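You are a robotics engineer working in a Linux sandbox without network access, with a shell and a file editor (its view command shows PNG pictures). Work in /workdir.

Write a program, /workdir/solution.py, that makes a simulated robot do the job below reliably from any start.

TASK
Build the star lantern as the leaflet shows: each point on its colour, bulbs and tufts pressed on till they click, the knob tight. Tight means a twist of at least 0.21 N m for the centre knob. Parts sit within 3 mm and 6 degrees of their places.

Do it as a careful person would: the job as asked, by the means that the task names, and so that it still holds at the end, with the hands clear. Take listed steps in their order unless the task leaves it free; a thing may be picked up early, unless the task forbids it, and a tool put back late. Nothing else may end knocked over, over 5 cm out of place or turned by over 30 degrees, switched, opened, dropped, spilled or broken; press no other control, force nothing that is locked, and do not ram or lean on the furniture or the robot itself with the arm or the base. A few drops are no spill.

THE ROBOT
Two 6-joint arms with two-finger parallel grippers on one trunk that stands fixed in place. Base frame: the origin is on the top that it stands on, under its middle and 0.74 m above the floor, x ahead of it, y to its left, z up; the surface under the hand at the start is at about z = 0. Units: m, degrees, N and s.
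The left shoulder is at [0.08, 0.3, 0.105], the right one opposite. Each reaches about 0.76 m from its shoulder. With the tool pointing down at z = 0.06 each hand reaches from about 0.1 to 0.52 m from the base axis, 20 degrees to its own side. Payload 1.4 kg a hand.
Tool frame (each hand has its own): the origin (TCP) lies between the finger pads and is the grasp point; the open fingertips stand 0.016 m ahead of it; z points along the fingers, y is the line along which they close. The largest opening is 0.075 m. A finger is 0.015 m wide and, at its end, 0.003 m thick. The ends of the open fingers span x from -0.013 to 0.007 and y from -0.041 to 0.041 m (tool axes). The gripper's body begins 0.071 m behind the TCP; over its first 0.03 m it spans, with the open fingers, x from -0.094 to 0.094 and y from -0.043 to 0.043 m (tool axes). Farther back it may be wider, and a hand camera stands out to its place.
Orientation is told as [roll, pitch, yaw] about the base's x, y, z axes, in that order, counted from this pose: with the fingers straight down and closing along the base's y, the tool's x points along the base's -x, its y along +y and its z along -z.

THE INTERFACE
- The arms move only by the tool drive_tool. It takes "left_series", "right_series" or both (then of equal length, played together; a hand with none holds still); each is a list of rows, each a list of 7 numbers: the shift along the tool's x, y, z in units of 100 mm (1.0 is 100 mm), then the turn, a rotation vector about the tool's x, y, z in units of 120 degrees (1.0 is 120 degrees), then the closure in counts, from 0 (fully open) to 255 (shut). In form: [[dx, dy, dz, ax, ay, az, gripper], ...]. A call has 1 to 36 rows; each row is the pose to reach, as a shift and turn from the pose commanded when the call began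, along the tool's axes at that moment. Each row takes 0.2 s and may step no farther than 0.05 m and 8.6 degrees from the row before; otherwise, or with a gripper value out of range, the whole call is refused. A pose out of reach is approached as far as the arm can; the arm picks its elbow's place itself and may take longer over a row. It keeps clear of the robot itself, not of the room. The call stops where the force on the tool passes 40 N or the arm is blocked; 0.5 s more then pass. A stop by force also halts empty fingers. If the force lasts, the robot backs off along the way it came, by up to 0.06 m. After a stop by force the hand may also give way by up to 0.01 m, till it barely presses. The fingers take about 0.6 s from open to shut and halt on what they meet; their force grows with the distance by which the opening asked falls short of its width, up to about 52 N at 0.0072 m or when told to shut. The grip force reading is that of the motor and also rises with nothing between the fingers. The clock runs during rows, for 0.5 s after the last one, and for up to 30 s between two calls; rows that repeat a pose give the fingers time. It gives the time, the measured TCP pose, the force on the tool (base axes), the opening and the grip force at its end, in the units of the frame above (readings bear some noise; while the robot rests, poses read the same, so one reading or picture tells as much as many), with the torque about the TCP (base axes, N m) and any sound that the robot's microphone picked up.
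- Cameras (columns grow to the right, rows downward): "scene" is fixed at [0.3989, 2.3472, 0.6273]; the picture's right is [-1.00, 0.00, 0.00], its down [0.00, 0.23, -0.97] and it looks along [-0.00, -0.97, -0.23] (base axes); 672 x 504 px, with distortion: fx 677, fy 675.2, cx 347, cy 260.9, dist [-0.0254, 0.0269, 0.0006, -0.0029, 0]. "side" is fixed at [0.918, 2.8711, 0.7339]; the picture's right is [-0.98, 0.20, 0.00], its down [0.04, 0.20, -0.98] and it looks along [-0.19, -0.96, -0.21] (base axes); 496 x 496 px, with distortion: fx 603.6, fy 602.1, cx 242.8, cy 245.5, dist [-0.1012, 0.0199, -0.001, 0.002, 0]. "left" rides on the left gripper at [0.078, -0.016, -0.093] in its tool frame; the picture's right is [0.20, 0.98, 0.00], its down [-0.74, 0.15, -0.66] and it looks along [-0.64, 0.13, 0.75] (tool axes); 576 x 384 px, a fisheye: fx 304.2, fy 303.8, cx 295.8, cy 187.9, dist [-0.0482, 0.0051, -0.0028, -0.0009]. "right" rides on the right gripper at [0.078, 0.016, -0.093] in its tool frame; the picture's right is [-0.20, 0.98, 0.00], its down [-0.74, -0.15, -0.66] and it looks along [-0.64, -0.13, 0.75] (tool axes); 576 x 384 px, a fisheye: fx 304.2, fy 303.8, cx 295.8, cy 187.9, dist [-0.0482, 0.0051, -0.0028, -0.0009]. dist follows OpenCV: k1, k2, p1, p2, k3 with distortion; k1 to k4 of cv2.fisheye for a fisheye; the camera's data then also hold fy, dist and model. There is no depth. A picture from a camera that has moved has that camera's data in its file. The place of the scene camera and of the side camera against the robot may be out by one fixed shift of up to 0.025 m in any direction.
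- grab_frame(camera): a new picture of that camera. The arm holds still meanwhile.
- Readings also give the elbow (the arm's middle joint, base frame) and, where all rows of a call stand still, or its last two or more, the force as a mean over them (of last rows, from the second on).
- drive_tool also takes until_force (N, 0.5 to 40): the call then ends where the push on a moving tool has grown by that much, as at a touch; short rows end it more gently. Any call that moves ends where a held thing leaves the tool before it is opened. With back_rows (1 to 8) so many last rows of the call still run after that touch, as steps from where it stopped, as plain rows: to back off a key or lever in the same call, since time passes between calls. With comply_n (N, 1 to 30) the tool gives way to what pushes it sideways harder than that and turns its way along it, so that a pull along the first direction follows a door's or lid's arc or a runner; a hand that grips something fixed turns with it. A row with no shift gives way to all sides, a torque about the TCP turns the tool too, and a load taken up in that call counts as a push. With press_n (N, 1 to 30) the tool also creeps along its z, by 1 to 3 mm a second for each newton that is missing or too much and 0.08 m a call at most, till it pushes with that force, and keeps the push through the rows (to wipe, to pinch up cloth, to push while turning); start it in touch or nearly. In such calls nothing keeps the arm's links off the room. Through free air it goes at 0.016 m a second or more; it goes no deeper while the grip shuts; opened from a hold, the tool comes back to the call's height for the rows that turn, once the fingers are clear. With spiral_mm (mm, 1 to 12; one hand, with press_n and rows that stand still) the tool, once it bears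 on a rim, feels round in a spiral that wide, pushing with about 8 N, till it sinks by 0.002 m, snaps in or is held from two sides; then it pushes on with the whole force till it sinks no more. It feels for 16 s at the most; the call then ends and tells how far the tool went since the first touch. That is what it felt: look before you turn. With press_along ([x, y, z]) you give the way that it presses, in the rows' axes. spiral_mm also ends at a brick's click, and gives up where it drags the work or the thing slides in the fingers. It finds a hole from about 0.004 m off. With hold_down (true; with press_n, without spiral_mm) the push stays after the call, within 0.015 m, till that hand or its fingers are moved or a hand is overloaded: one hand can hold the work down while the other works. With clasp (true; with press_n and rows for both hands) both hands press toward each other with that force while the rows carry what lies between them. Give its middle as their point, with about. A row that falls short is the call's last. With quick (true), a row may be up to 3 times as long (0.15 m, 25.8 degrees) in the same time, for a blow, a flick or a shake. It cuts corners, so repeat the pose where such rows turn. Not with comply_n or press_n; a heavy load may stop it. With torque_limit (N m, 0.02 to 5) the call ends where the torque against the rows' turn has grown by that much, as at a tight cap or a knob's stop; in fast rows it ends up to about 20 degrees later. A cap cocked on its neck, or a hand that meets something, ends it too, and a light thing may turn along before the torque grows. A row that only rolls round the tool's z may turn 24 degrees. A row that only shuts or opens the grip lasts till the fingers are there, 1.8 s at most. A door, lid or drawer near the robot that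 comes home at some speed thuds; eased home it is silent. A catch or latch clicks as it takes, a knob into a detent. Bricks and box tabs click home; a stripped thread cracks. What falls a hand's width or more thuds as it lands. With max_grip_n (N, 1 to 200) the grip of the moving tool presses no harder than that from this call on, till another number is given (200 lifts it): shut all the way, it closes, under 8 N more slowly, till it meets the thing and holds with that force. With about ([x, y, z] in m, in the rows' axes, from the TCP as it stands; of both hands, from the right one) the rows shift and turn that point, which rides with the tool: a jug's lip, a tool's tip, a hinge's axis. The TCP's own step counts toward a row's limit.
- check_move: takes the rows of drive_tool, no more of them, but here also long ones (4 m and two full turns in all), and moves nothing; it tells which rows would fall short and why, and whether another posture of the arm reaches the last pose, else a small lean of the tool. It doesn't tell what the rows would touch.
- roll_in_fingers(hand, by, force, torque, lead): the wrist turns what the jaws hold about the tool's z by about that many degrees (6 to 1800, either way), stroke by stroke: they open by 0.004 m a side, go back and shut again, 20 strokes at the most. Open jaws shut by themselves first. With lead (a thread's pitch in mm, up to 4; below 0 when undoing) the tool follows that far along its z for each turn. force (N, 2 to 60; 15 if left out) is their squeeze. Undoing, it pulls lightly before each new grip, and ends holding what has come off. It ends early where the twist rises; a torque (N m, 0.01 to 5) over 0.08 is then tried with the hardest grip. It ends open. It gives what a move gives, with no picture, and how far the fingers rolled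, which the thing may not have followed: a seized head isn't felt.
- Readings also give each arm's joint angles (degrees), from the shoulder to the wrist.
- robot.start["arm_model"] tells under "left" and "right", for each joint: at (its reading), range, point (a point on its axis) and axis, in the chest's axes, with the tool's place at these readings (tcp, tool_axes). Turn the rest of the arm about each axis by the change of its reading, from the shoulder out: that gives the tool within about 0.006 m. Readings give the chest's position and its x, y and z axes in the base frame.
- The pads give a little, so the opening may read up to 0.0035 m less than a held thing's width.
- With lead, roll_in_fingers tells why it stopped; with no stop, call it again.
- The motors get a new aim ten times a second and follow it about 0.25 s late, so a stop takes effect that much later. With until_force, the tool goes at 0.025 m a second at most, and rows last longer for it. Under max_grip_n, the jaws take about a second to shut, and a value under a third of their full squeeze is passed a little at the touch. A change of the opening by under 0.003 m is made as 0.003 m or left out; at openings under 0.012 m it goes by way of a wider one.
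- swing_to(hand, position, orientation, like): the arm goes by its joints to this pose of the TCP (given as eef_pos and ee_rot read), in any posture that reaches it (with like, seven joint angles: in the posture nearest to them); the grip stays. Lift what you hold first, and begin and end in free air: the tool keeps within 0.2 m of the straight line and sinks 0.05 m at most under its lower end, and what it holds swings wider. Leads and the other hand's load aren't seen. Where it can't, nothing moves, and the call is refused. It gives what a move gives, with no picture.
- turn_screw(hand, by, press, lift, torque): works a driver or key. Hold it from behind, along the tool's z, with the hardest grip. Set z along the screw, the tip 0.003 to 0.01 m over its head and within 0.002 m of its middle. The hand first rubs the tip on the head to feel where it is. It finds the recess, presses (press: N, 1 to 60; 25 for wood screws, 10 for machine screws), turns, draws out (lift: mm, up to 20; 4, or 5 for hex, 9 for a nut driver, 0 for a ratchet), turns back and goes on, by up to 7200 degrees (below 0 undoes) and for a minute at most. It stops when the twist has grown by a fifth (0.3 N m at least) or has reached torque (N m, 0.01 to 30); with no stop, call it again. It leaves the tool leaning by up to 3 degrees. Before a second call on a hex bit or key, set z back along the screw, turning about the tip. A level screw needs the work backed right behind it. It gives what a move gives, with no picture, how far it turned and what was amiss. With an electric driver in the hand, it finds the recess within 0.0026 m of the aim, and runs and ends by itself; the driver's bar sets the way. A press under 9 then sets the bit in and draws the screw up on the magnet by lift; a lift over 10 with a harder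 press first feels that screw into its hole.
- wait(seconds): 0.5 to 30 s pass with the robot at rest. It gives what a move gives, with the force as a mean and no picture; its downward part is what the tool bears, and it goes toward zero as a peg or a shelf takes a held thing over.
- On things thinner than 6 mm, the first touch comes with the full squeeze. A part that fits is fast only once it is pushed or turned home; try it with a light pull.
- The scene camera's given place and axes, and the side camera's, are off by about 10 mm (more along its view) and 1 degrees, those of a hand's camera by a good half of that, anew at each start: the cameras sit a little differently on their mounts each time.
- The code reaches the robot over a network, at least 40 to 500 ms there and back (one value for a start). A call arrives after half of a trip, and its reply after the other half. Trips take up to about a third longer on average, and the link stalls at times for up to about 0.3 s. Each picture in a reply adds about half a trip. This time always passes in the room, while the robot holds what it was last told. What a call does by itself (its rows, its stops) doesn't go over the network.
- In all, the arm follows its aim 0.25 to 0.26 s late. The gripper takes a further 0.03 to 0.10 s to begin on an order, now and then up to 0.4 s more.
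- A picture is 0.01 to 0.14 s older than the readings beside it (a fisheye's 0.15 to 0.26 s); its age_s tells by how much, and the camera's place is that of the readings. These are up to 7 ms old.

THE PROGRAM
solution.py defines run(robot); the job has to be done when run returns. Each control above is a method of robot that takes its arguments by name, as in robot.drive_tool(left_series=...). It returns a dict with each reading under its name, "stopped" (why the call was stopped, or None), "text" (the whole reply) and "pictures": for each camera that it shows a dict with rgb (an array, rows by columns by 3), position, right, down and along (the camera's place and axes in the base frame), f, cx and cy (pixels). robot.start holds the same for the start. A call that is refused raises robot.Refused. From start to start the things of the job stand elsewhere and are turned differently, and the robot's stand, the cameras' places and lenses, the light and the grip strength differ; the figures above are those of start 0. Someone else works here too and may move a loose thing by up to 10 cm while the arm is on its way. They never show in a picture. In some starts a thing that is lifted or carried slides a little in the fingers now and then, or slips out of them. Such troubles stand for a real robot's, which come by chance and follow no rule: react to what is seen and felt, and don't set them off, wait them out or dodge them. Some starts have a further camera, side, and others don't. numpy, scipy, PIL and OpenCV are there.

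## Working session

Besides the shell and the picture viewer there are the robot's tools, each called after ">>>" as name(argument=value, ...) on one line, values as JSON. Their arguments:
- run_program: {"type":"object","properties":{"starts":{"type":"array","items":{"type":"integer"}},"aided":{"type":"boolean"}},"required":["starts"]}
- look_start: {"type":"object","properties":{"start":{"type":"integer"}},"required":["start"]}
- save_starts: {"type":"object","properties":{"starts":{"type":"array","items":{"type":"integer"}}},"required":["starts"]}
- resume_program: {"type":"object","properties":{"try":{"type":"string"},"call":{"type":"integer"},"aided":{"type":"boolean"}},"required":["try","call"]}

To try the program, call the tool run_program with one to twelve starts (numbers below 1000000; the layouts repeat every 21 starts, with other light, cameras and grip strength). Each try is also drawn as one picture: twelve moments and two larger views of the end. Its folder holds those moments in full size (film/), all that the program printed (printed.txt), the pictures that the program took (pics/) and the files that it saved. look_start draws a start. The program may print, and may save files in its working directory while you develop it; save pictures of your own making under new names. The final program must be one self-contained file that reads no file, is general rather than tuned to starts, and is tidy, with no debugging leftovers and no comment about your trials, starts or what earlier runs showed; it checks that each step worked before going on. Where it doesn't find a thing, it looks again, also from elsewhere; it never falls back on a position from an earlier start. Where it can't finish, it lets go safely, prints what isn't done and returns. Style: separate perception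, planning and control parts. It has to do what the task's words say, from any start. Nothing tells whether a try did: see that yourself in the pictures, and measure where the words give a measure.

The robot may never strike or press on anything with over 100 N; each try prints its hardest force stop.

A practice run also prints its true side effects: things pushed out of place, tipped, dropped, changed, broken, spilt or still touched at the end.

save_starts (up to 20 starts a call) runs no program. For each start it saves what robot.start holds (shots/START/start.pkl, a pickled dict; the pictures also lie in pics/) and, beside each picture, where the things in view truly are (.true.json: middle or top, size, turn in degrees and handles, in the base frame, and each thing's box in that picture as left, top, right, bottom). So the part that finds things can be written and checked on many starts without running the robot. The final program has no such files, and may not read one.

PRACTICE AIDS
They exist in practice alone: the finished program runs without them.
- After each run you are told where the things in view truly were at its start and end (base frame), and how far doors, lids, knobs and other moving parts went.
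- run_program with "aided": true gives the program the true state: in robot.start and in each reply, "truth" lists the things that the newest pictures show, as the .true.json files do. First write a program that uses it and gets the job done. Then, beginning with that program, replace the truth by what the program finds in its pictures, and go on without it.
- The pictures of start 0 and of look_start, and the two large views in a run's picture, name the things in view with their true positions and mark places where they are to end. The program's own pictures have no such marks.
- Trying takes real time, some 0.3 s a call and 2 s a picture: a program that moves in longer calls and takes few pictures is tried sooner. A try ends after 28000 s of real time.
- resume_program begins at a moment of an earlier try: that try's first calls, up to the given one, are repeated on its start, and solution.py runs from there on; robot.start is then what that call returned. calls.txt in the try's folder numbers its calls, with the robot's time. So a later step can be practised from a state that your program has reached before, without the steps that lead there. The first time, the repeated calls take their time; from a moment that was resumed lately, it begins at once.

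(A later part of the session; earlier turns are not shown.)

```bash
cd /workdir; cat parts/45_search.py parts/50_room.py parts/52_views.py
```

```text
# =============================================================================
# Perception: finding things and keeping track of them
# =============================================================================

AREA = (-0.15, 0.95), (-0.65, 0.85)
IN_BLOCK, SMALL, LARGE = 6 * MM, 0.02, 0.1
NEW_SPREAD = np.array([0.008, 0.008, 0.0003, 0.002, 0.002, 0.1])
FALLEN_SPREAD = np.array([5 * MM, 5 * MM, 0.5 * MM, 0.2 * DEG, 0.2 * DEG, 15 * DEG])
LEANING_SPREAD = np.array([5 * MM, 5 * MM, 4 * MM, 8 * DEG, 8 * DEG, 15 * DEG])
SLIDE_SPREAD = np.array([3 * MM, 0.2 * MM, 3 * MM, 0.5 * DEG, 5 * DEG, 3 * DEG])
HEADINGS = np.arange(0, 360, 15) * DEG
TURNS = pose(rot=turn(2, HEADINGS))


def in_block(thing):
    upright = thing.kind == "bulb" and not thing.holder and lean_of(thing.pose) < 15 * DEG
    return upright and abs(thing.pose[2, 3] - IN_BLOCK) < 3 * MM


def table_grid(step, area=AREA):
    x, y = np.meshgrid(*[np.arange(low, high, step) for low, high in area])
    return np.c_[x.ravel(), y.ravel(), np.zeros(x.size)]


def votes(world, views, spots, places):
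    """How well colour spots agree with the views, for each place (-0.5 to 0.5). Of a stack of spots the palest counts."""
    total, weight = np.zeros(len(places)), np.full(len(places), 0.4)
    count = sum(len(points) for points, _ in spots)
    for view in views:
        distance = np.linalg.norm(places[:, :3, 3] - world.camera(view)[:3, 3], axis=1)
        nearness = np.minimum(0.3 / distance, 1.2) ** 2 / count
        for points, colour in spots:
            pixels, seen = world.in_sight(view, apply(places, points.reshape(-1, 3)).reshape(len(places), len(points), -1, 3))
            shares, seen = view.picture.sample(view.picture.colours[COLOURS.index(colour)], pixels).min(2), seen.all(2)
            total += nearness * (seen * (shares - 0.5)).sum(1)
            weight += nearness * seen.sum(1)
    return total / weight


def over_cloud(points, cloud, margin):
    """Which points lie over a convex cloud, or within margin of it."""
    sides = half_spaces(cloud[:, :2])
    return (points[:, :2] @ sides[:, :2].T + sides[:, 2]).max(1) < margin


def taken(things, points, margin=0.0):
    """Which points lie over one of these things, or within margin of it."""
    out = np.zeros(len(points), bool)
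    for thing in things:
        for body in [circle(0.145)] if thing.kind == "frame" else thing.shape.bodies:
            out |= over_cloud(points, apply(thing.pose, body), margin)
    return out


def on_top(things, cells):
    """The cells, lifted onto whatever of these things stands there."""
    for cloud in (apply(thing.pose, body) for thing in things for body in thing.shape.bodies):
        cells = np.maximum(cells, np.where(over_cloud(cells, cloud, 0)[:, None], [-9, -9, cloud[:, 2].max()], -9))
    return cells


def top_spots(thing, rest):
    """The colour spots that show from above of a thing in a resting pose, and of the tops of the large parts on it."""
    eye, parts = apply(inverse(rest), 10 * UP[None])[0], [part for part in thing.mounted if part.kind in RESTING]
    spots = thing.shape.spots + [(apply(part.seat, p), c) for part in parts for p, c in part.shape.spots[:1]]
    for shape, back in [(thing.shape, pose())] + [(part.shape, inverse(part.seat)) for part in parts]:
        spots = [(p[~hidden(apply(back, p + 2 * MM * unit(eye)), apply(back, eye[None])[0], shape.faces)], c) for p, c in spots]
        spots = [(p, c) for p, c in spots if len(p) and c != "dark"]
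    return [(apply(rest, p), c) for p, c in spots]


def appearance(thing, rest):
    """A thing in a resting pose: a key spot near its middle, its colour spots, and spots close by and far off that lack its colour."""
    shape, spots = thing.shape, top_spots(thing, rest)
    points, colour = min(spots, key=lambda group: np.hypot(*group[0].T[:2]).min())
    key = (circle(0.008, 0.02, 3), "white") if thing.kind == "frame" else (points[[np.hypot(*points.T[:2]).argmin()]] * UP, colour)
    corners = apply(rest, shape.corners)
    rim, directions = along(outline(corners * [1, 1, 0], UP), shape.radius / 2.5)
    rim, height = rim + np.cross(directions, UP) * (2 * MM + grid_step(thing) / 2), corners[:, 2].max()
    wide = circle(np.hypot(*corners.T[:2]).max() + 0.4 * height, 0.3 * height, 12)
    return key, spots, (np.stack([rim, rim + UP * height], 1), colour), (wide, colour)


def candidates(world, views, thing, rest, cells):
    """The likeliest places of a thing that lies in a resting pose on one of the cells, best first."""
    shape, step = thing.shape, grid_step(thing)
    key, spots, close, wide = appearance(thing, rest)
    turning = not shape.round or abs(rest[2, 2]) < 0.5
    terms = [(1, spots + shape.halo)] + ([] if shape.radius > LARGE else [(-0.6, [close]), (-0.8 * shape.round, [wide])])

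    def merit(places, stride=1):
        return sum(weight * votes(world, views, [(p[::stride], c) for p, c in group], places) for weight, group in terms if weight)

    sign, key = (-1, (circle(0.06, 0.04, 8), "wood")) if len(thing.landmarks) > 1 else (1, key)
    score = sign * votes(world, views, [key], pose(cells)) if len(cells) else np.zeros(0)
    cells, score = cells[score > 0], score[score > 0]
    if not len(cells):
        return
    if shape.radius < LARGE:
        score -= votes(world, views, [(wide[0][::2], wide[1])], pose(cells))
    cells = cells[np.argsort(-score)[:2500 if shape.radius > LARGE else 500]]
    places = (pose(cells[:, None]) @ TURNS[:None if turning else 1]).reshape(-1, 4, 4)
    for stride in (4, 1):
        score = merit(places, stride)
        best = np.argsort(-score)[:600]
        places, score = places[best], score[best]
    nearby = np.array(list(itertools.product((-1, -0.5, 0, 0.5, 1), repeat=3))) * [step, step, 12 * DEG * turning]
    nearby, found = flat_pose(*np.unique(nearby, axis=0).T), []
    for place in places[score > 0.05 - 0.1 * bool(thing.mounted)]:
        if all(np.linalg.norm(difference(place, other) * [1, 1, 1, 0, 0, 2 * step * (not shape.round)]) > 3 * step for other in found):
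            found.append(place)
            score = merit(place @ nearby)
            weights = np.exp(70 * (score - score.max()))
            middle = np.average(np.c_[nearby[:, :2, 3], yaw_of(nearby)], axis=0, weights=weights)
            yield place @ flat_pose(*middle)


def grid_step(thing):
    return np.clip(thing.shape.radius / 3.5, 3.5 * MM, 15 * MM)


def expected(world, view, thing):
    """Whether enough of a thing should show in a view to be worth a fit."""
    place = world.relative(view, thing)[0]
    if np.linalg.norm(place[:3, 3]) > min(0.3 + 8 * thing.shape.radius, 0.8):
        return False
    points = apply(place, thing.shape.edges(inverse(place)[:3, 3])[0][::3])
    seen = view.picture.inside(view.picture.project(points))
    seen[seen] = ~world.cover(view, thing)(points[seen])
    return seen.mean() > (0.06 if thing.mounted else 0.3 if thing.shape.radius > 0.1 or thing.seat is not None else 0.55)


def track(world, view, thing):
    """Fits a thing in a view, and takes the fit in if it is good. A held part may have slid."""
    def slid():
        return np.linalg.norm(np.cross(fit.twist[:3], unit(fit.start[:3, 3]))) > 1.5 * MM or np.linalg.norm(fit.twist[3:]) > 5 * DEG

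    fit, slopes = world.fit(view, thing)
    if thing.holder and (slid() or not fit.good):
        before, first = world.snapshot(), fit
        world.loosen(thing, SLIDE_SPREAD)
        fit, slopes = world.fit(view, thing)
        if not (fit.good and slid() and fit.match > max(0.7, first.match - 0.03)):
            world.restore(before)
            fit = first
        log("slide?", fit is not first, fit.twist * ([1000] * 3 + [1 / DEG] * 3))
    log_fit(world, view, thing, fit)
    if fit.good:
        world.correct(slopes, fit.info, fit.pull)
    return fit


def confirm(world, views, thing):
    """Fits a thing in the views that should show it, the nearest first."""
    pairs = [(view, part) for view in views for part in thing.landmarks if expected(world, view, part)]
    pairs.sort(key=lambda pair: np.linalg.norm(world.relative(*pair)[0][:3, 3]))
    return [track(world, view, part) for view, part in pairs]


def buried(world, thing):
    """Whether the core of a loose part reaches into a thing that is no smaller."""
    corners = apply(thing.pose, thing.shape.corners)
    core = 0.4 * corners + 0.6 * corners.mean(0)
    others = [t for t in world.standing(but=thing) if t.kind != "block" and t.shape.radius >= thing.shape.radius]
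    return thing.seat is None and any((apply(inverse(t.pose), core) @ faces[:, :3].T + faces[:, 3]).max(1).min() < -MM
                                      for t in others for faces in t.shape.faces)


def try_at(world, views, thing, place, spread):
    """Puts a thing at a place and fits it in the views; once more from there if only some of them agree."""
    before = world.snapshot()
    world.put(thing, place, spread)
    fits = confirm(world, views, thing)
    if len({fit.good for fit in fits}) < 2:
        return fits
    place = thing.pose
    world.restore(before)
    world.put(thing, place, spread)
    return confirm(world, views, thing)


def proof(world, views, thing, place, spread):
    """By how much the views bear out a thing near a place; above 0 if they do."""
    before = world.snapshot()
    fits = try_at(world, views, thing, place, spread)
    agreed, impossible = sum(fit.good for fit in fits), buried(world, thing)
    world.restore(before)
    if impossible or not fits:
        return -1.0
    match = (sum(fit.match for fit in fits) + 0.275) / (len(fits) + 0.5) - 0.25 * max(0.7 - np.mean([fit.tint for fit in fits]), 0)
    doubtful = 3 * agreed <= len(fits) or agreed < min(len(views), 2) - (agreed == len(fits))
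    return match - (0.5 if thing.shape.radius > LARGE and not thing.landmarks[1:] else 0.69) - 0.5 * doubtful


def usual_places(world, views, thing, cells, count):
    """Places at which a thing may stand on the table, or a bulb in its block."""
    others = [t for t in world.standing(but=thing) if t.kind != "block" and t.shape.radius >= thing.shape.radius]
    rest = pose(UP * IN_BLOCK * (thing.kind == "bulb"))
    for place in itertools.islice(candidates(world, views, thing, rest, cells[~taken(others, cells, 6 * MM)]), count):
        yield place @ rest


def fallen_places(world, views, thing, cells, count):
    """Places at which a thing may lie in any of its rests, on the table or on top of other things."""
    others = world.standing(but=thing)
    cells = cells[~taken([t for t in others if t.kind == "leaflet" or t.shape.radius < SMALL], cells, 4 * MM)]
    cells = on_top([t for t in others if t.kind != "leaflet"], cells)
    for seat in SEATS[thing.name] if thing.kind in RESTING else ():
        yield next(t for t in others if t.kind == "frame").pose @ seat
    for rest in [pose()] * (thing.kind != "bulb") + thing.shape.rests:
        spins = TURNS[::3] if thing.shape.round and abs(rest[2, 2]) < 0.99 else TURNS[:1]
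        for place in itertools.islice(candidates(world, views, thing, rest, cells), count):
            yield from place @ spins @ rest


def offers_for(world, views, thing, area, count, fallen):
    """Places at which a thing may be, as (merit, pose, spread), the best first."""
    def rated(places, spread, handicap):
        return [(proof(world, views, thing, place, spread) - handicap, place, spread) for place in places]

    cells = table_grid(grid_step(thing), area)
    offers = rated(usual_places(world, views, thing, cells, count + 4), NEW_SPREAD * [1, 1, 1, 1, 1, not thing.shape.round], 0)
    if fallen:
        offers += rated(fallen_places(world, views, thing, cells, count + 2), FALLEN_SPREAD, 0.02)
        offers += rated([offer[1] for offer in sorted(offers, key=lambda offer: -offer[0])[:count + 7]], LEANING_SPREAD, 0.07)
    return sorted(offers, key=lambda offer: -offer[0])


def find(world, views, things, area=AREA, fallen=False):
    """Looks for things of one kind in the views, and takes those that they bear out best into the world."""
    missing = [thing for thing in things if thing.pose is None]
    offers = offers_for(world, views, missing[0], area, len(missing), fallen) if missing else []
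    log_offers(offers)
    for merit, place, spread in offers:
        if merit > 0 and missing:
            before = world.snapshot()
            try_at(world, views, missing[0], place, spread)
            if buried(world, missing[0]):
                world.restore(before)
            else:
                missing.pop(0)
    for thing in world.standing():
        if thing.shape.radius < SMALL and buried(world, thing):
            world.forget(thing)
    return not missing


# =============================================================================
# Planning: free room and routes
# =============================================================================

# Balls that fill one finger, row by row: z, first and last x, distance from the pad, radius (mm).
FINGER_ROWS = ((11.5, -6, 6, 1.5, 2.5), (6, -10, 5, 2, 3), (-1, -16, 4, 3, 3.5), (-9, -22, 3, 4, 4.5),
               (-19, -29, 1, 6, 6.5), (-31, -38, -1, 9, 9), (-45, -48, -4, 12, 11.5), (-63, -80, -5, 14, 14))
JOINT_EFFORT = np.array([2, 2, 1.5, 1, 0.7, 0.5])
SPARE = 3 * MM


def hand_balls(side, opening, coarse=False):
    """Balls (x, y, z, radius) that fill the hand, in the tool's axes."""
    balls = [(x, s * (opening / MM / 2 + y), z, r) for z, back, front, y, r in FINGER_ROWS for s in (-1, 1)
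             for x in np.linspace(back, front, int((front - back) / (1.6 * r)) + 2)]
    if coarse:
        balls = [(-10, 0, -20, 55), (-50, 0, -55, 60)]
    balls += [(x, y, -84, 24) for x in (-72, -44, -12) for y in (-24, 24)]
    balls += [(-44, 0, -125, 33), (-44, 0, -165, 35), (79, -16 * side, -94, 19), (50, -10 * side, -112, 18), (12, 0, -120, 20)]
    return np.array(balls) * MM


def load_balls(thing, held):
    """Small balls on the underside and the corners of a thing that has the pose held in the tool's axes."""
    points = apply(held, np.vstack([cover_of(thing.shape.corners), thing.shape.corners[::3]]))
    return np.c_[points, np.zeros(len(points))]


def arm_balls(chain, angles, carried):
    """Centres and radii of the balls that the tool carries, followed by those of the arm."""
    places, rots = chain.links(angles)
    motor = rots[3][..., 0] * 0.06
    arm = [places[3], places[3] + motor, places[3] - motor] + [places[1] + (places[2] - places[1]) * s for s in (1, 0.66, 0.33, 0)]
    centres = np.concatenate([apply(pose(places[4], rots[5]), carried[:, :3]), np.stack(arm, -2)], -2)
    return centres, np.r_[carried[:, 3], 0.04, 0.035, 0.035, 0.045, 0.04, 0.04, 0.05]


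def whole_arm(chain, angles, opening):
    """Centres and radii of balls that roughly fill an arm from its foot to its fingers."""
    centres, radii = arm_balls(chain, angles, hand_balls(chain.side, opening, coarse=True))
    shoulder, elbow = chain.links(angles)[0][:2]
    upper = np.vstack([np.linspace(chain.base * [1, 1, 0], shoulder, 3), np.linspace(shoulder, elbow, 6)[1:-1]])
    return np.vstack([centres, upper]), np.r_[radii, np.full(len(upper), 0.038)]


def from_segment(points, a, b):
    a, b = np.asarray(a, float)[..., None, :], np.asarray(b, float)[..., None, :]
    share = np.clip(((points - a) * (b - a)).sum(-1) / ((b - a) ** 2).sum(-1), 0, 1)
    return np.linalg.norm(points - a - share[..., None] * (b - a), axis=-1)


class Room:
    """The room that one arm has among the things, the other arm and the robot's body.

    The arm keeps above floor, and near the trunk for as long as the wall is not found.
    A grip has to leave a gap of spare to all things.
    """

    ENOUGH, NEAR = 0.035, np.array([0.39, 0.43])

    def __init__(self, world, hand, opening, other, load=None, ignore=None, floor=0.0, spare=SPARE):
        self.arm, self.other, self.floor, self.spare = world.arms[hand], other, floor, spare
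        self.walled = any(thing.kind == "leaflet" and thing.pose is None for thing in world.things)
        self.carried = hand_balls(self.arm.chain.side, opening)
        self.laden, self.margin = load is not None, 0.022 if load is None else 0.017
        if self.laden:
            self.carried = np.vstack([self.carried, load])
        self.obstacles = [(thing.shape, thing.pose) for thing in world.standing(but=ignore)]

    def body_gap(self, angles):
        """The distance from the robot's own body, by a rough model of it."""
        chain = self.arm.chain
        centres, radii = arm_balls(chain, angles, self.carried)
        places = chain.links(angles)[0]
        own = np.minimum(from_segment(centres, chain.base * [1, 1, 0], chain.base) - 0.045,
                         from_segment(centres, places[0], places[1]) - 0.042)
        own[..., -4:] = 1
        plates = np.linalg.norm((np.abs(centres * [1, chain.side, 1] - [0.06, 0.3, 0]) - [0.035, 0.1, 0.02]).clip(0), axis=-1)
        mast = np.minimum(from_segment(centres, (-0.007, 0, 0), (-0.007, 0, 0.055)) - 0.05,
                          from_segment(centres, (0, 0, 0.05), (-0.18, 0, 0.6)) - 0.028)
        return (np.minimum(np.minimum(own, plates), mast) - radii).min(-1)

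    def gap(self, angles):
        """The distance from the table, the things and the other arm, up to ENOUGH."""
        centres, radii = arm_balls(self.arm.chain, angles, self.carried)
        points, radii = apply(self.arm.base, centres.reshape(-1, 3)), np.tile(radii, len(centres))
        gaps = np.minimum(points[:, 2] - radii - self.floor, self.ENOUGH)
        if self.walled:
            gaps = np.minimum(gaps, (self.NEAR - np.abs(points[:, :2])).min(1) - radii)
        for shape, place in self.obstacles:
            near = np.flatnonzero(np.linalg.norm(points - place[:3, 3], axis=1) < shape.extent + radii + self.ENOUGH)
            local = apply(inverse(place), points[near])
            low = local[:, 2] < shape.height + radii[near] + self.ENOUGH
            near, local = near[low], local[low]
            for faces in shape.faces if len(near) else ():
                gaps[near] = np.minimum(gaps[near], (local @ faces[:, :3].T + faces[:, 3]).max(1) - radii[near])
        for centre, radius in zip(*self.other):
            gaps = np.minimum(gaps, np.linalg.norm(points - centre, axis=1) - radii - radius - 0.02)
        return gaps.reshape(len(centres), -1).min(1)

    def clearance(self, angles):
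        return np.minimum(self.gap(angles), self.body_gap(angles))

    def any_nodes(self, start, goal, spread, rng):
        """Joint values scattered round the straight way."""
        chain = self.arm.chain
        nodes = start + (goal - start) * rng.uniform(-0.2, 1.2, (400, 1)).clip(0, 1)
        nodes += rng.normal(0, spread, (400, 6)) * rng.uniform(0.3, 1, (400, 1)) * [0.6, 1, 1, 1, 1, 1]
        return np.clip(nodes, np.maximum(chain.low + 6 * DEG, [-9, -9, 28 * DEG, -9, -1.2, -9]),
                       np.minimum(chain.high - 6 * DEG, [9, 9, 9, 9, 1.2, 9]))

    def level_nodes(self, start, goal, rng):
        """Joint values round the straight way at which the tool leans as at the goal, and is not much higher."""
        chain = self.arm.chain
        ends, tools = chain.tool(np.array([start, goal])), chain.tool(self.any_nodes(start, goal, 0.4, rng).repeat(3, 0))
        tools[:, 2, 3] = rng.uniform(ends[:, 2, 3].min(), ends[:, 2, 3].max() + 0.06, len(tools))
        tools[:, :3, :3] = turn(2, bearing(tools[:, :3, 1]) - bearing(ends[1, :3, 1])) @ ends[1, :3, :3]
        nodes, margins = chain.solve(tools)
        return nodes[margins > 2 * DEG]

    def route(self, start, goal, rng):
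        """Joint waypoints of a short free way from start to goal, or None. A load stays level if it can."""
        ends = np.array([start, goal])
        slack, ups = self.clearance(ends) - 0.002, self.arm.chain.tool(ends)[:, 2, :3]

        def free(a, b, lean):
            steps = np.linspace(a, b, int(np.abs(a - b).max() / (2 * DEG)) + 2)
            if np.linalg.norm(self.arm.chain.tool(steps)[:, 2, :3] - ups[1], axis=1).max() > np.linalg.norm(ups[0] - ups[1]) + lean:
                return False
            relief = slack + 0.06 * np.abs(steps[:, None] - ends).max(2)
            return np.all(self.clearance(steps) > np.minimum(relief.min(1), self.margin))

        for spread, lean in [(None, 10 * DEG), (None, 20 * DEG)] * self.laden + [(0.25, np.inf), (0.5, np.inf), (0.8, np.inf)]:
            if free(start, goal, lean):
                return ends
            nodes = self.any_nodes(start, goal, spread, rng) if spread else self.level_nodes(start, goal, rng)
            nodes = np.vstack([ends, nodes[self.clearance(nodes) > self.margin + 0.005][:120]])
            way = shortest_way(nodes, partial(free, lean=lean))
            if way is not None:
                return way
        return None


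def shortest_way(nodes, free):
    """The shortest chain of joint values from the first node to the second whose every step is free; or None."""
    lengths = np.linalg.norm((nodes[:, None] - nodes) * JOINT_EFFORT, axis=2) ** 1.1 + 0.1
    proven = set()
    for _ in range(120):
        before = dijkstra(lengths, indices=1, return_predecessors=True)[1]
        way = [0]
        while way[-1] != 1 and before[way[-1]] >= 0:
            way.append(before[way[-1]])
        if way[-1] != 1:
            break
        for a, b in sorted(set(itertools.pairwise(way)) - proven):
            if not free(nodes[a], nodes[b]):
                lengths[a, b] = lengths[b, a] = 0
                break
            proven.add((a, b))
        else:
            return nodes[way]
    return None


# =============================================================================
# Planning: where to look from
# =============================================================================

def sight(world, sample, cameras, points):
    """How well each camera pose shows each point (0 to 1); sample is any view by that camera."""
    local = apply(inverse(cameras), points)
    pixels, distance = sample.picture.project(local), np.linalg.norm(local, axis=-1)
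    seen = sample.picture.inside(pixels, 20) & (sample.picture.sample(world.hand_mask(sample), pixels) == 0)
    steep = (cameras[..., None, 2, 3] - points[:, 2]) / distance
    return seen * np.clip(0.28 / distance, 0, 1) ** 2 * np.clip(steep / 0.6, 0, 1)


def lookouts(room, rng, count=2500):
    """Free joint values at which the camera looks down on the table, and its poses there."""
    arm = room.arm
    angles = rng.uniform([-100, -45, 35, 15, -50, -110], [100, 70, 140, 85, 50, 110], (count, 6)) * DEG
    tools = arm.tool(angles)
    cameras = tools @ arm.mount
    keep = np.flatnonzero((tools[:, 2, 3] > 0.07) & (cameras[:, 2, 3] < 0.42) & (cameras[:, 2, 2] < -0.35))
    keep = keep[room.clearance(angles[keep]) > 0.03]
    return angles[keep], cameras[keep]


def close_ups(world, room, sample, thing, earlier, rng, count=4000):
    """Free joint values for looking at a thing from close by, and their worth after looks from the earlier eyes."""
    corners = apply(thing.pose, thing.shape.corners)
    middle = corners.mean(0)
    tools = pose(middle + rng.uniform([-0.15, -0.15, 0.04], [0.15, 0.15, 0.18], (count, 3)),
                 tool_turn(rng.uniform(0, 2 * np.pi, count), rng.uniform(-25, 55, count) * DEG))
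    angles, margins = room.arm.solve(tools)
    keep = np.flatnonzero(margins > 4 * DEG)
    cameras = tools[keep] @ room.arm.mount
    rays = cameras[:, :3, 3] - middle
    worth = sight(world, sample, cameras, corners[::3]).mean(1) ** 4 / np.linalg.norm(rays, axis=1).clip(0.12 + 1.6 * thing.shape.radius)
    for eye in earlier:
        worth *= np.linalg.norm(unit(rays) - unit(eye - middle), axis=1)
    best = np.argsort(-worth)[:200]
    best = best[room.clearance(angles[keep[best]]) > 0.025] if len(best) else best
    return angles[keep[best]], worth[best]


def effort(start, angles):
    return 1 + 0.25 * np.linalg.norm((angles - start) * JOINT_EFFORT, axis=-1)


def lookouts_on(world, room, sample, start, thing, rng):
    """Lookouts on a thing, first those that are near and tell the most about its place and the arm's errors."""
    angles, cameras = lookouts(room, rng)
    quality = sight(world, sample, cameras, apply(thing.pose, thing.shape.corners[::7])).mean(1)
    best = np.argsort(-quality)[:40]
    doubts = []
    for q in angles[best]:
        slopes = world.relative(View(sample.hand, None, q, sample.lag, sample.opening), thing)[1] * np.repeat([1, 0.2], 3)[:, None]
        doubts.append(np.linalg.slogdet(np.eye(6) + slopes @ world.cov @ slopes.T / MM ** 2)[1])
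    return angles[best[np.argsort(-np.array(doubts) * quality[best] / effort(start, angles[best]))]]
```

```bash
cd /workdir; cat parts/55_grips.py parts/57_reach.py
```

```text
# =============================================================================
# Planning: grips
# =============================================================================

# How each kind is held: height of the fingertips on it, its width there (mm), and the squeeze (N).
GRIPS = {"bulb": (13.0, 18.0, 30), "point": (50.0, 15.7, 50), "rosette": (8.0, 27.7, 40),
         "knob": (3.5, 29.8, 50), "tuft": (6.0, 27.0, 30), "frame": (62.0, 7.5, 25)}
FINGERTIPS = np.array([FINGER["tip"], FINGER["tip_back"]]) * [MM, 0, MM]
PAD, HEEL = np.array([0, 0, 9 * MM]), np.array([[-92 * MM, 0, -53 * MM]])
PITCHES = np.arange(-150, 151, 5) * DEG


def grip_pose(kind, heading, pitch):
    """The tool's pose in the axes of a part that it holds."""
    rot = tool_turn(heading, pitch)
    place = -rot @ PAD
    place[..., 2] = GRIPS[kind][0] * MM - (rot @ FINGERTIPS.T)[..., 2, :].min(-1)
    return pose(place, rot)


def above_table(tool):
    """A tool pose, raised if its fingertips would touch the table."""
    return shifted(tool, UP * max(3 * MM - apply(tool, FINGERTIPS)[:, 2].min(), 0))


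def squeezed(held):
    """A part's pose in the tool's axes once the pads have drawn its axis between them."""
    axis = held[:3, 2]
    held = pose(PAD, Rotation.from_rotvec(np.cross(axis, unit(axis * [1, 0, 1]))).as_matrix()) @ pose(-PAD) @ held
    return shifted(held, [0, -held[1, 3], 0])


def tipped(thing):
    return lean_of(thing.pose) > 30 * DEG


def approach_opening(thing):
    """How far the fingers open for a thing; less for a fallen one, which may lie close to others."""
    return (GRIPS[thing.kind][1] + (11 if tipped(thing) and not thing.holder else 18)) * MM


def rise_of(kind):
    """How far the hand comes straight down on a part."""
    return 0.06 if kind == "point" else 0.04


def pitch_of(tools):
    return np.arctan2(-tools[..., 2, 0], -tools[..., 2, 2])


def tool_costs(room, tools, rise):
    """How awkward it is for one arm to come down by rise on each tool pose; inf where it fails."""
    low, low_margin = room.arm.solve(shifted(tools, UP * 0.008))
    high, high_margin = room.arm.solve(shifted(tools, UP * rise))
    margin = np.minimum(low_margin, high_margin)
    costs = np.full(margin.shape, np.inf)
    ok = margin > 2.5 * DEG
    if ok.any():
        gap = np.minimum(room.gap(low[ok]), room.gap(high[ok]) - 0.004)
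        body = np.minimum(room.body_gap(low[ok]), room.body_gap(high[ok]))
        cost = ((pitch_of(tools[ok]) - 10 * DEG) / (35 * DEG)) ** 2
        cost += (low[ok][:, 4] / (45 * DEG)) ** 2 + (low[ok][:, 5] / (130 * DEG)) ** 2
        cost += 3 * np.exp(-margin[ok] / (4 * DEG)) + 12 * np.exp(-gap / 0.004) + 8 * np.exp(-body / 0.014)
        costs[ok] = np.where((gap > room.spare) & (body > 0), cost, np.inf)
    return costs


def hold_costs(room, tools, rise):
    """The same for a hand that grips: its fingers have to close level, and it must not lean onto the table."""
    ok = (np.abs(tools[..., 2, 1]) < 0.18) & (np.abs(pitch_of(tools) - 12 * DEG) < 56 * DEG)
    ok[ok] = apply(tools[ok], HEEL)[:, 0, 2] > 2 * MM
    costs = np.full(ok.shape, np.inf)
    costs[ok] = tool_costs(room, tools[ok], rise)
    return costs


def grip_costs(room, kind, places, rise=None):
    """The cost of each grip (pitch by heading) on a part at each place."""
    return hold_costs(room, places[..., None, None, :, :] @ grip_pose(kind, HEADINGS, PITCHES[:, None]), rise or rise_of(kind))


def too_slanted(kind, pitch):
    """Whether a kind has to be pressed on, and the wrist cannot do so at that pitch."""
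    return (kind in PRESSED) & (np.abs(pitch - 12 * DEG) > 36 * DEG)


def with_first_turn(kind, costs):
    """Costs by heading at a seat; the knob also needs the headings of its first turn."""
    return np.max([np.roll(costs, k, -1) for k in range(4 if kind == "knob" else 1)], axis=0)


def staging_spots(world, thing, rest):
    """Places between the things at which one of them can be set down in a rest, and the turns in which it fits at each."""
    others = np.array([t.home[:2] for t in world.things if t.home is not None])
    cells = table_grid(0.045, zip(others.min(0), others.max(0)))
    cells = cells[over_cloud(cells, others, 0.02)]
    places = pose(cells[:, None]) @ TURNS @ rest
    points = apply(pose(cells[:, None]) @ TURNS, cover_of(apply(rest, thing.shape.corners))).reshape(-1, 3)
    blocked = taken(world.standing(but=thing), points, 0.02) | (np.hypot(*points.T[:2]) < 0.08)
    blocked |= np.all(np.abs(np.abs(points[:, :2]) - [0.06, 0.3]) < [0.07, 0.125], axis=1)
    fits = ~blocked.reshape(len(cells), len(HEADINGS), -1).any(2)
    return places[fits.any(1)], fits[fits.any(1)]


def lying_rests(thing):
    """The rests of a thing on its side, first the one that is most like its present pose."""
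    return sorted((rest for rest in thing.shape.rests if abs(rest[2, 2]) < 0.5), key=lambda rest: -rest[2, :3] @ thing.pose[2, :3])


@dataclass(eq=False)
class Transfer:
    """One carry of a part: the hand, its grip in the part's axes, and the staging place unless it goes to its seat."""

    hand: str
    pitch: float
    grip: np.ndarray
    staging: np.ndarray | None
    cost: float


@dataclass
class Stroke:
    """How a hand turns the knob: from a heading, clockwise by sweep."""

    hand: str
    pitch: float
    heading: float
    sweep: float


def shunned(hand, failed):
    """Extra costs, by pitch, of grips like those of the plans that have failed."""
    return sum((1.5 * (np.abs(PITCHES - plan.pitch) < 8 * DEG) for plan in failed if plan and plan.hand == hand), 0 * PITCHES)


EXTRA_CARRY = 2.5


def stagings(world, rooms, thing, yaw):
    """Poses in which a thing can be set down to be gripped anew, and the costs of its grips there by hand."""
    places, costs = [], []
    for turns, fits in zip(*staging_spots(world, thing, flat_pose(0, 0, yaw))):
        first = np.array([grip_costs(room, thing.kind, turns[0]) for room in rooms.values()])
        places += list(turns[fits])
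        costs += [np.roll(first, -k, -1) for k in np.flatnonzero(fits)]
    for rest in lying_rests(thing)[:int(tipped(thing))]:
        spots = list(zip(*staging_spots(world, thing, rest)))
        for turns, fits in spots[::len(spots) // 25 + 1]:
            places += list(turns[fits])
            costs += list(np.stack([grip_costs(room, thing.kind, turns[fits]) for room in rooms.values()], 1))
    return np.array(places), np.array(costs, np.float32)


def plan_transfer(world, picking, rooms, thing, goal, failed=()):
    """The first carry of the easiest way to bring a thing to goal, over staging spots if need be; or None.

    The arms' rooms in picking hold for the first grip, those in rooms from then on.
    """
    def costs_at(place, rooms=rooms):
        return np.array([grip_costs(room, thing.kind, place) for room in rooms.values()])

    def any_way(costs):
        return np.broadcast_to(costs.min(-1, keepdims=True), costs.shape) if thing.shape.round else costs

    source = costs_at(thing.pose, picking) + np.array([shunned(hand, failed) for hand in rooms])[..., None]
    onward = at_goal = any_way(with_first_turn(thing.kind, costs_at(goal))) + 2 * EXTRA_CARRY * too_slanted(thing.kind, PITCHES)[:, None]
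    if (source + onward).min() > EXTRA_CARRY + 1:
        places, staged = stagings(world, rooms, thing, yaw_of(goal))
        for _ in range(3 if len(places) else 0):
            extra = EXTRA_CARRY * (1 + 3 * (thing.kind == "bulb") * (places[:, 2, 2] > 0.5))
            via = any_way(staged) + (extra + (any_way(staged) + onward).min((1, 2, 3)))[:, None, None, None]
            onward = np.minimum(at_goal, via.min(0))
    total = source + onward
    if not np.isfinite(total.min()):
        return None
    best = hand, pitch, heading = np.unravel_index(total.argmin(), total.shape)
    staging = places[via[:, hand, pitch, heading].argmin()] if onward[best] < at_goal[best] else None
    return Transfer(list(rooms)[hand], PITCHES[pitch], grip_pose(thing.kind, HEADINGS[heading], PITCHES[pitch]), staging, total.min())


def easiest_turn(room, thing, place, at_seat):
    """The pose at a place that is the easiest for the hand that holds a thing; None if it cannot get there."""
    places = place @ (TURNS if thing.shape.round else TURNS[:1])
    costs = hold_costs(room, places @ inverse(thing.pose), rise_of(thing.kind))
    costs = with_first_turn(thing.kind, costs) if at_seat else costs
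    return places[costs.argmin()] if np.isfinite(costs.min()) else None


def easiest_spot(world, room, thing):
    """The free pose on the table that is the easiest for the hand that holds a thing, upright if it can be; or None."""
    for rest in [pose()] + lying_rests(thing):
        places, fits = staging_spots(world, thing, rest)
        places = (places[fits][:, None] @ TURNS[::12 if thing.shape.round else 24]).reshape(-1, 4, 4)
        costs = hold_costs(room, places @ inverse(thing.pose), rise_of(thing.kind))
        if np.isfinite(costs).any():
            return places[costs.argmin()]
    return None


def plan_stroke(rooms, knob, failed=()):
    """The best stroke for turning the knob; or None."""
    offers = []
    for hand, room in rooms.items():
        costs = grip_costs(room, knob.kind, pose(knob.pose[:3, 3]), rise=0.015)
        for pitch, row, extra in zip(PITCHES, costs, shunned(hand, failed)):
            for first, heading in enumerate(HEADINGS):
                run = list(itertools.takewhile(lambda cost: cost < 6.5, np.roll(row[::-1], first + 1)[:14]))
                if len(run) > 2:
                    offers.append((len(run) - 1.5 * (np.mean(run) + extra), Stroke(hand, pitch, heading, (len(run) - 1) * HEADINGS[1])))
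    return max(offers, key=lambda offer: offer[0], default=(0, None))[1]


# =============================================================================
# Planning: bringing far things within reach
# =============================================================================

FAIR_REACH, BEST_REACH, HANDY_POINT, FRAME_ROOM, LONGEST_SLIDE = (0.22, 0.42), (0.3, 0.38), 0.65, 0.18, 0.115
SHUT_TIPS = np.array([(x, y, z) for x, z in FINGERTIPS[:, ::2] for y in (-2.5 * MM, 2.5 * MM)])


def reach_to(places):
    """The distance of places from the nearer arm."""
    return np.min([np.linalg.norm((places - chain.base)[..., :2], axis=-1) for chain in CHAINS.values()], axis=0)


def plan_frame_shift(world, frame, band, need):
    """The first leg of a free shift that brings the frame's distance from an arm toward a band; or None.

    The greater the need, the longer the way that a gain is worth.
    """
    def misfit(places):
        return np.abs(reach_to(places) - np.clip(reach_to(places), *band))

    centre, shifts = frame.pose[:3, 3] * [1, 1, 0], table_grid(0.01, [(-0.23, 0.235)] * 2)
    shifts = shifts[np.abs(np.linalg.norm(shifts, axis=1) - 0.015 - LONGEST_SLIDE) < LONGEST_SLIDE]
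    others = [t for t in world.things if t.pose is not None and t is not frame and t not in frame.mounted]
    rims = np.vstack([apply(t.pose, footprint(body, 10 * MM)) for t in others for body in t.shape.bodies]) * [1, 1, 0]
    needed = np.minimum(np.linalg.norm(rims - centre, axis=1) - 0.003, FRAME_ROOM)
    free = np.all(from_segment(rims, centre, centre + shifts) > needed, axis=1)
    gains = misfit(centre) - misfit(centre + shifts)
    worth = np.where(free & (gains > 0.025), gains - 0.25 / need * np.linalg.norm(shifts, axis=1), 0)
    worth[np.linalg.norm(centre + shifts, axis=1) < min(np.linalg.norm(centre), 0.3)] = 0
    best = shifts[worth.argmax()]
    return best / np.ceil(np.linalg.norm(best) / LONGEST_SLIDE) if worth.max() > 0 else None


def plan_slide(rooms, kind, place, shift):
    """The hand and the grip with which a handle of a kind is slid from a place by shift; or None."""
    costs = np.array([np.max([grip_costs(room, kind, shifted(place, shift * share), 0.03) for share in (0, 0.5, 1)], axis=0)
                      for room in rooms.values()])
    hand, pitch, heading = np.unravel_index(costs.argmin(), costs.shape)
    return (list(rooms)[hand], grip_pose(kind, HEADINGS[heading], PITCHES[pitch])) if np.isfinite(costs.min()) else None


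def nearer_places(world, rooms, point):
    """Free shifts over the table after which a far point can be gripped, and what that costs; best first."""
    shifts = table_grid(0.015, [(-0.135, 0.14)] * 2)
    lengths, reach = np.linalg.norm(shifts, axis=1), reach_to(point.pose[:3, 3] + shifts)
    ways = apply(point.pose, footprint(point.shape.corners, 8 * MM)) + shifts[:, None, None] * np.linspace(0.25, 1, 7)[:, None, None]
    free = ~taken(world.standing(but=point), ways.reshape(-1, 3), 0.01).reshape(len(shifts), -1).any(1)
    shifts = shifts[free & (lengths < 0.14) & (reach < reach_to(point.pose[:3, 3]) - 0.015) & (reach > HANDY_POINT - 0.02)]
    costs = np.array([min(grip_costs(room, point.kind, shifted(point.pose, shift)).min() for room in rooms.values())
                      + 10 * np.linalg.norm(shift) for shift in shifts])
    return [(shifts[i], costs[i]) for i in np.argsort(costs) if np.isfinite(costs[i])]


def plan_draw(places, rooms, point):
    """The hand, the spot of its fingertips and its pose on a point's top, and the shift to one of the places; or None."""
    lead, swing, pitch, roll = np.reshape(np.meshgrid(np.arange(14, 25, 5) * MM, np.arange(-15, 16, 5) * DEG,
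                                                      np.arange(50, 73, 4) * DEG, np.arange(-105, 106, 15) * DEG), (4, -1))
    offers = []
    for hand, room in rooms.items():
        away = unit((point.pose[:3, 3] - room.arm.chain.base) * [1, 1, 0])
        rots = tool_turn(bearing(away) + swing, pitch, roll)
        tips = SHUT_TIPS[(rots @ SHUT_TIPS.T)[:, 2].argmin(1)]
        tools = pose(point.pose[:3, 3] + UP * POINT_TOP * MM - lead[:, None] * away - np.einsum("nij,nj->ni", rots, tips), rots)
        at_start = tool_costs(room, tools, 0.03) + 150 * lead
        able = np.argsort(at_start)[:150]
        for shift, cost in places[:12]:
            costs = at_start[able] + tool_costs(room, shifted(tools[able], shift / 2), 0.03) + tool_costs(room, shifted(tools[able], shift), 0.03)
            best = able[costs.argmin()]
            offers.append((cost + costs.min() / 3, hand, tips[best], inverse(point.pose) @ tools[best], shift))
    best = min(offers, key=lambda offer: offer[0], default=(np.inf,))
    return best[1:] if np.isfinite(best[0]) else None
```

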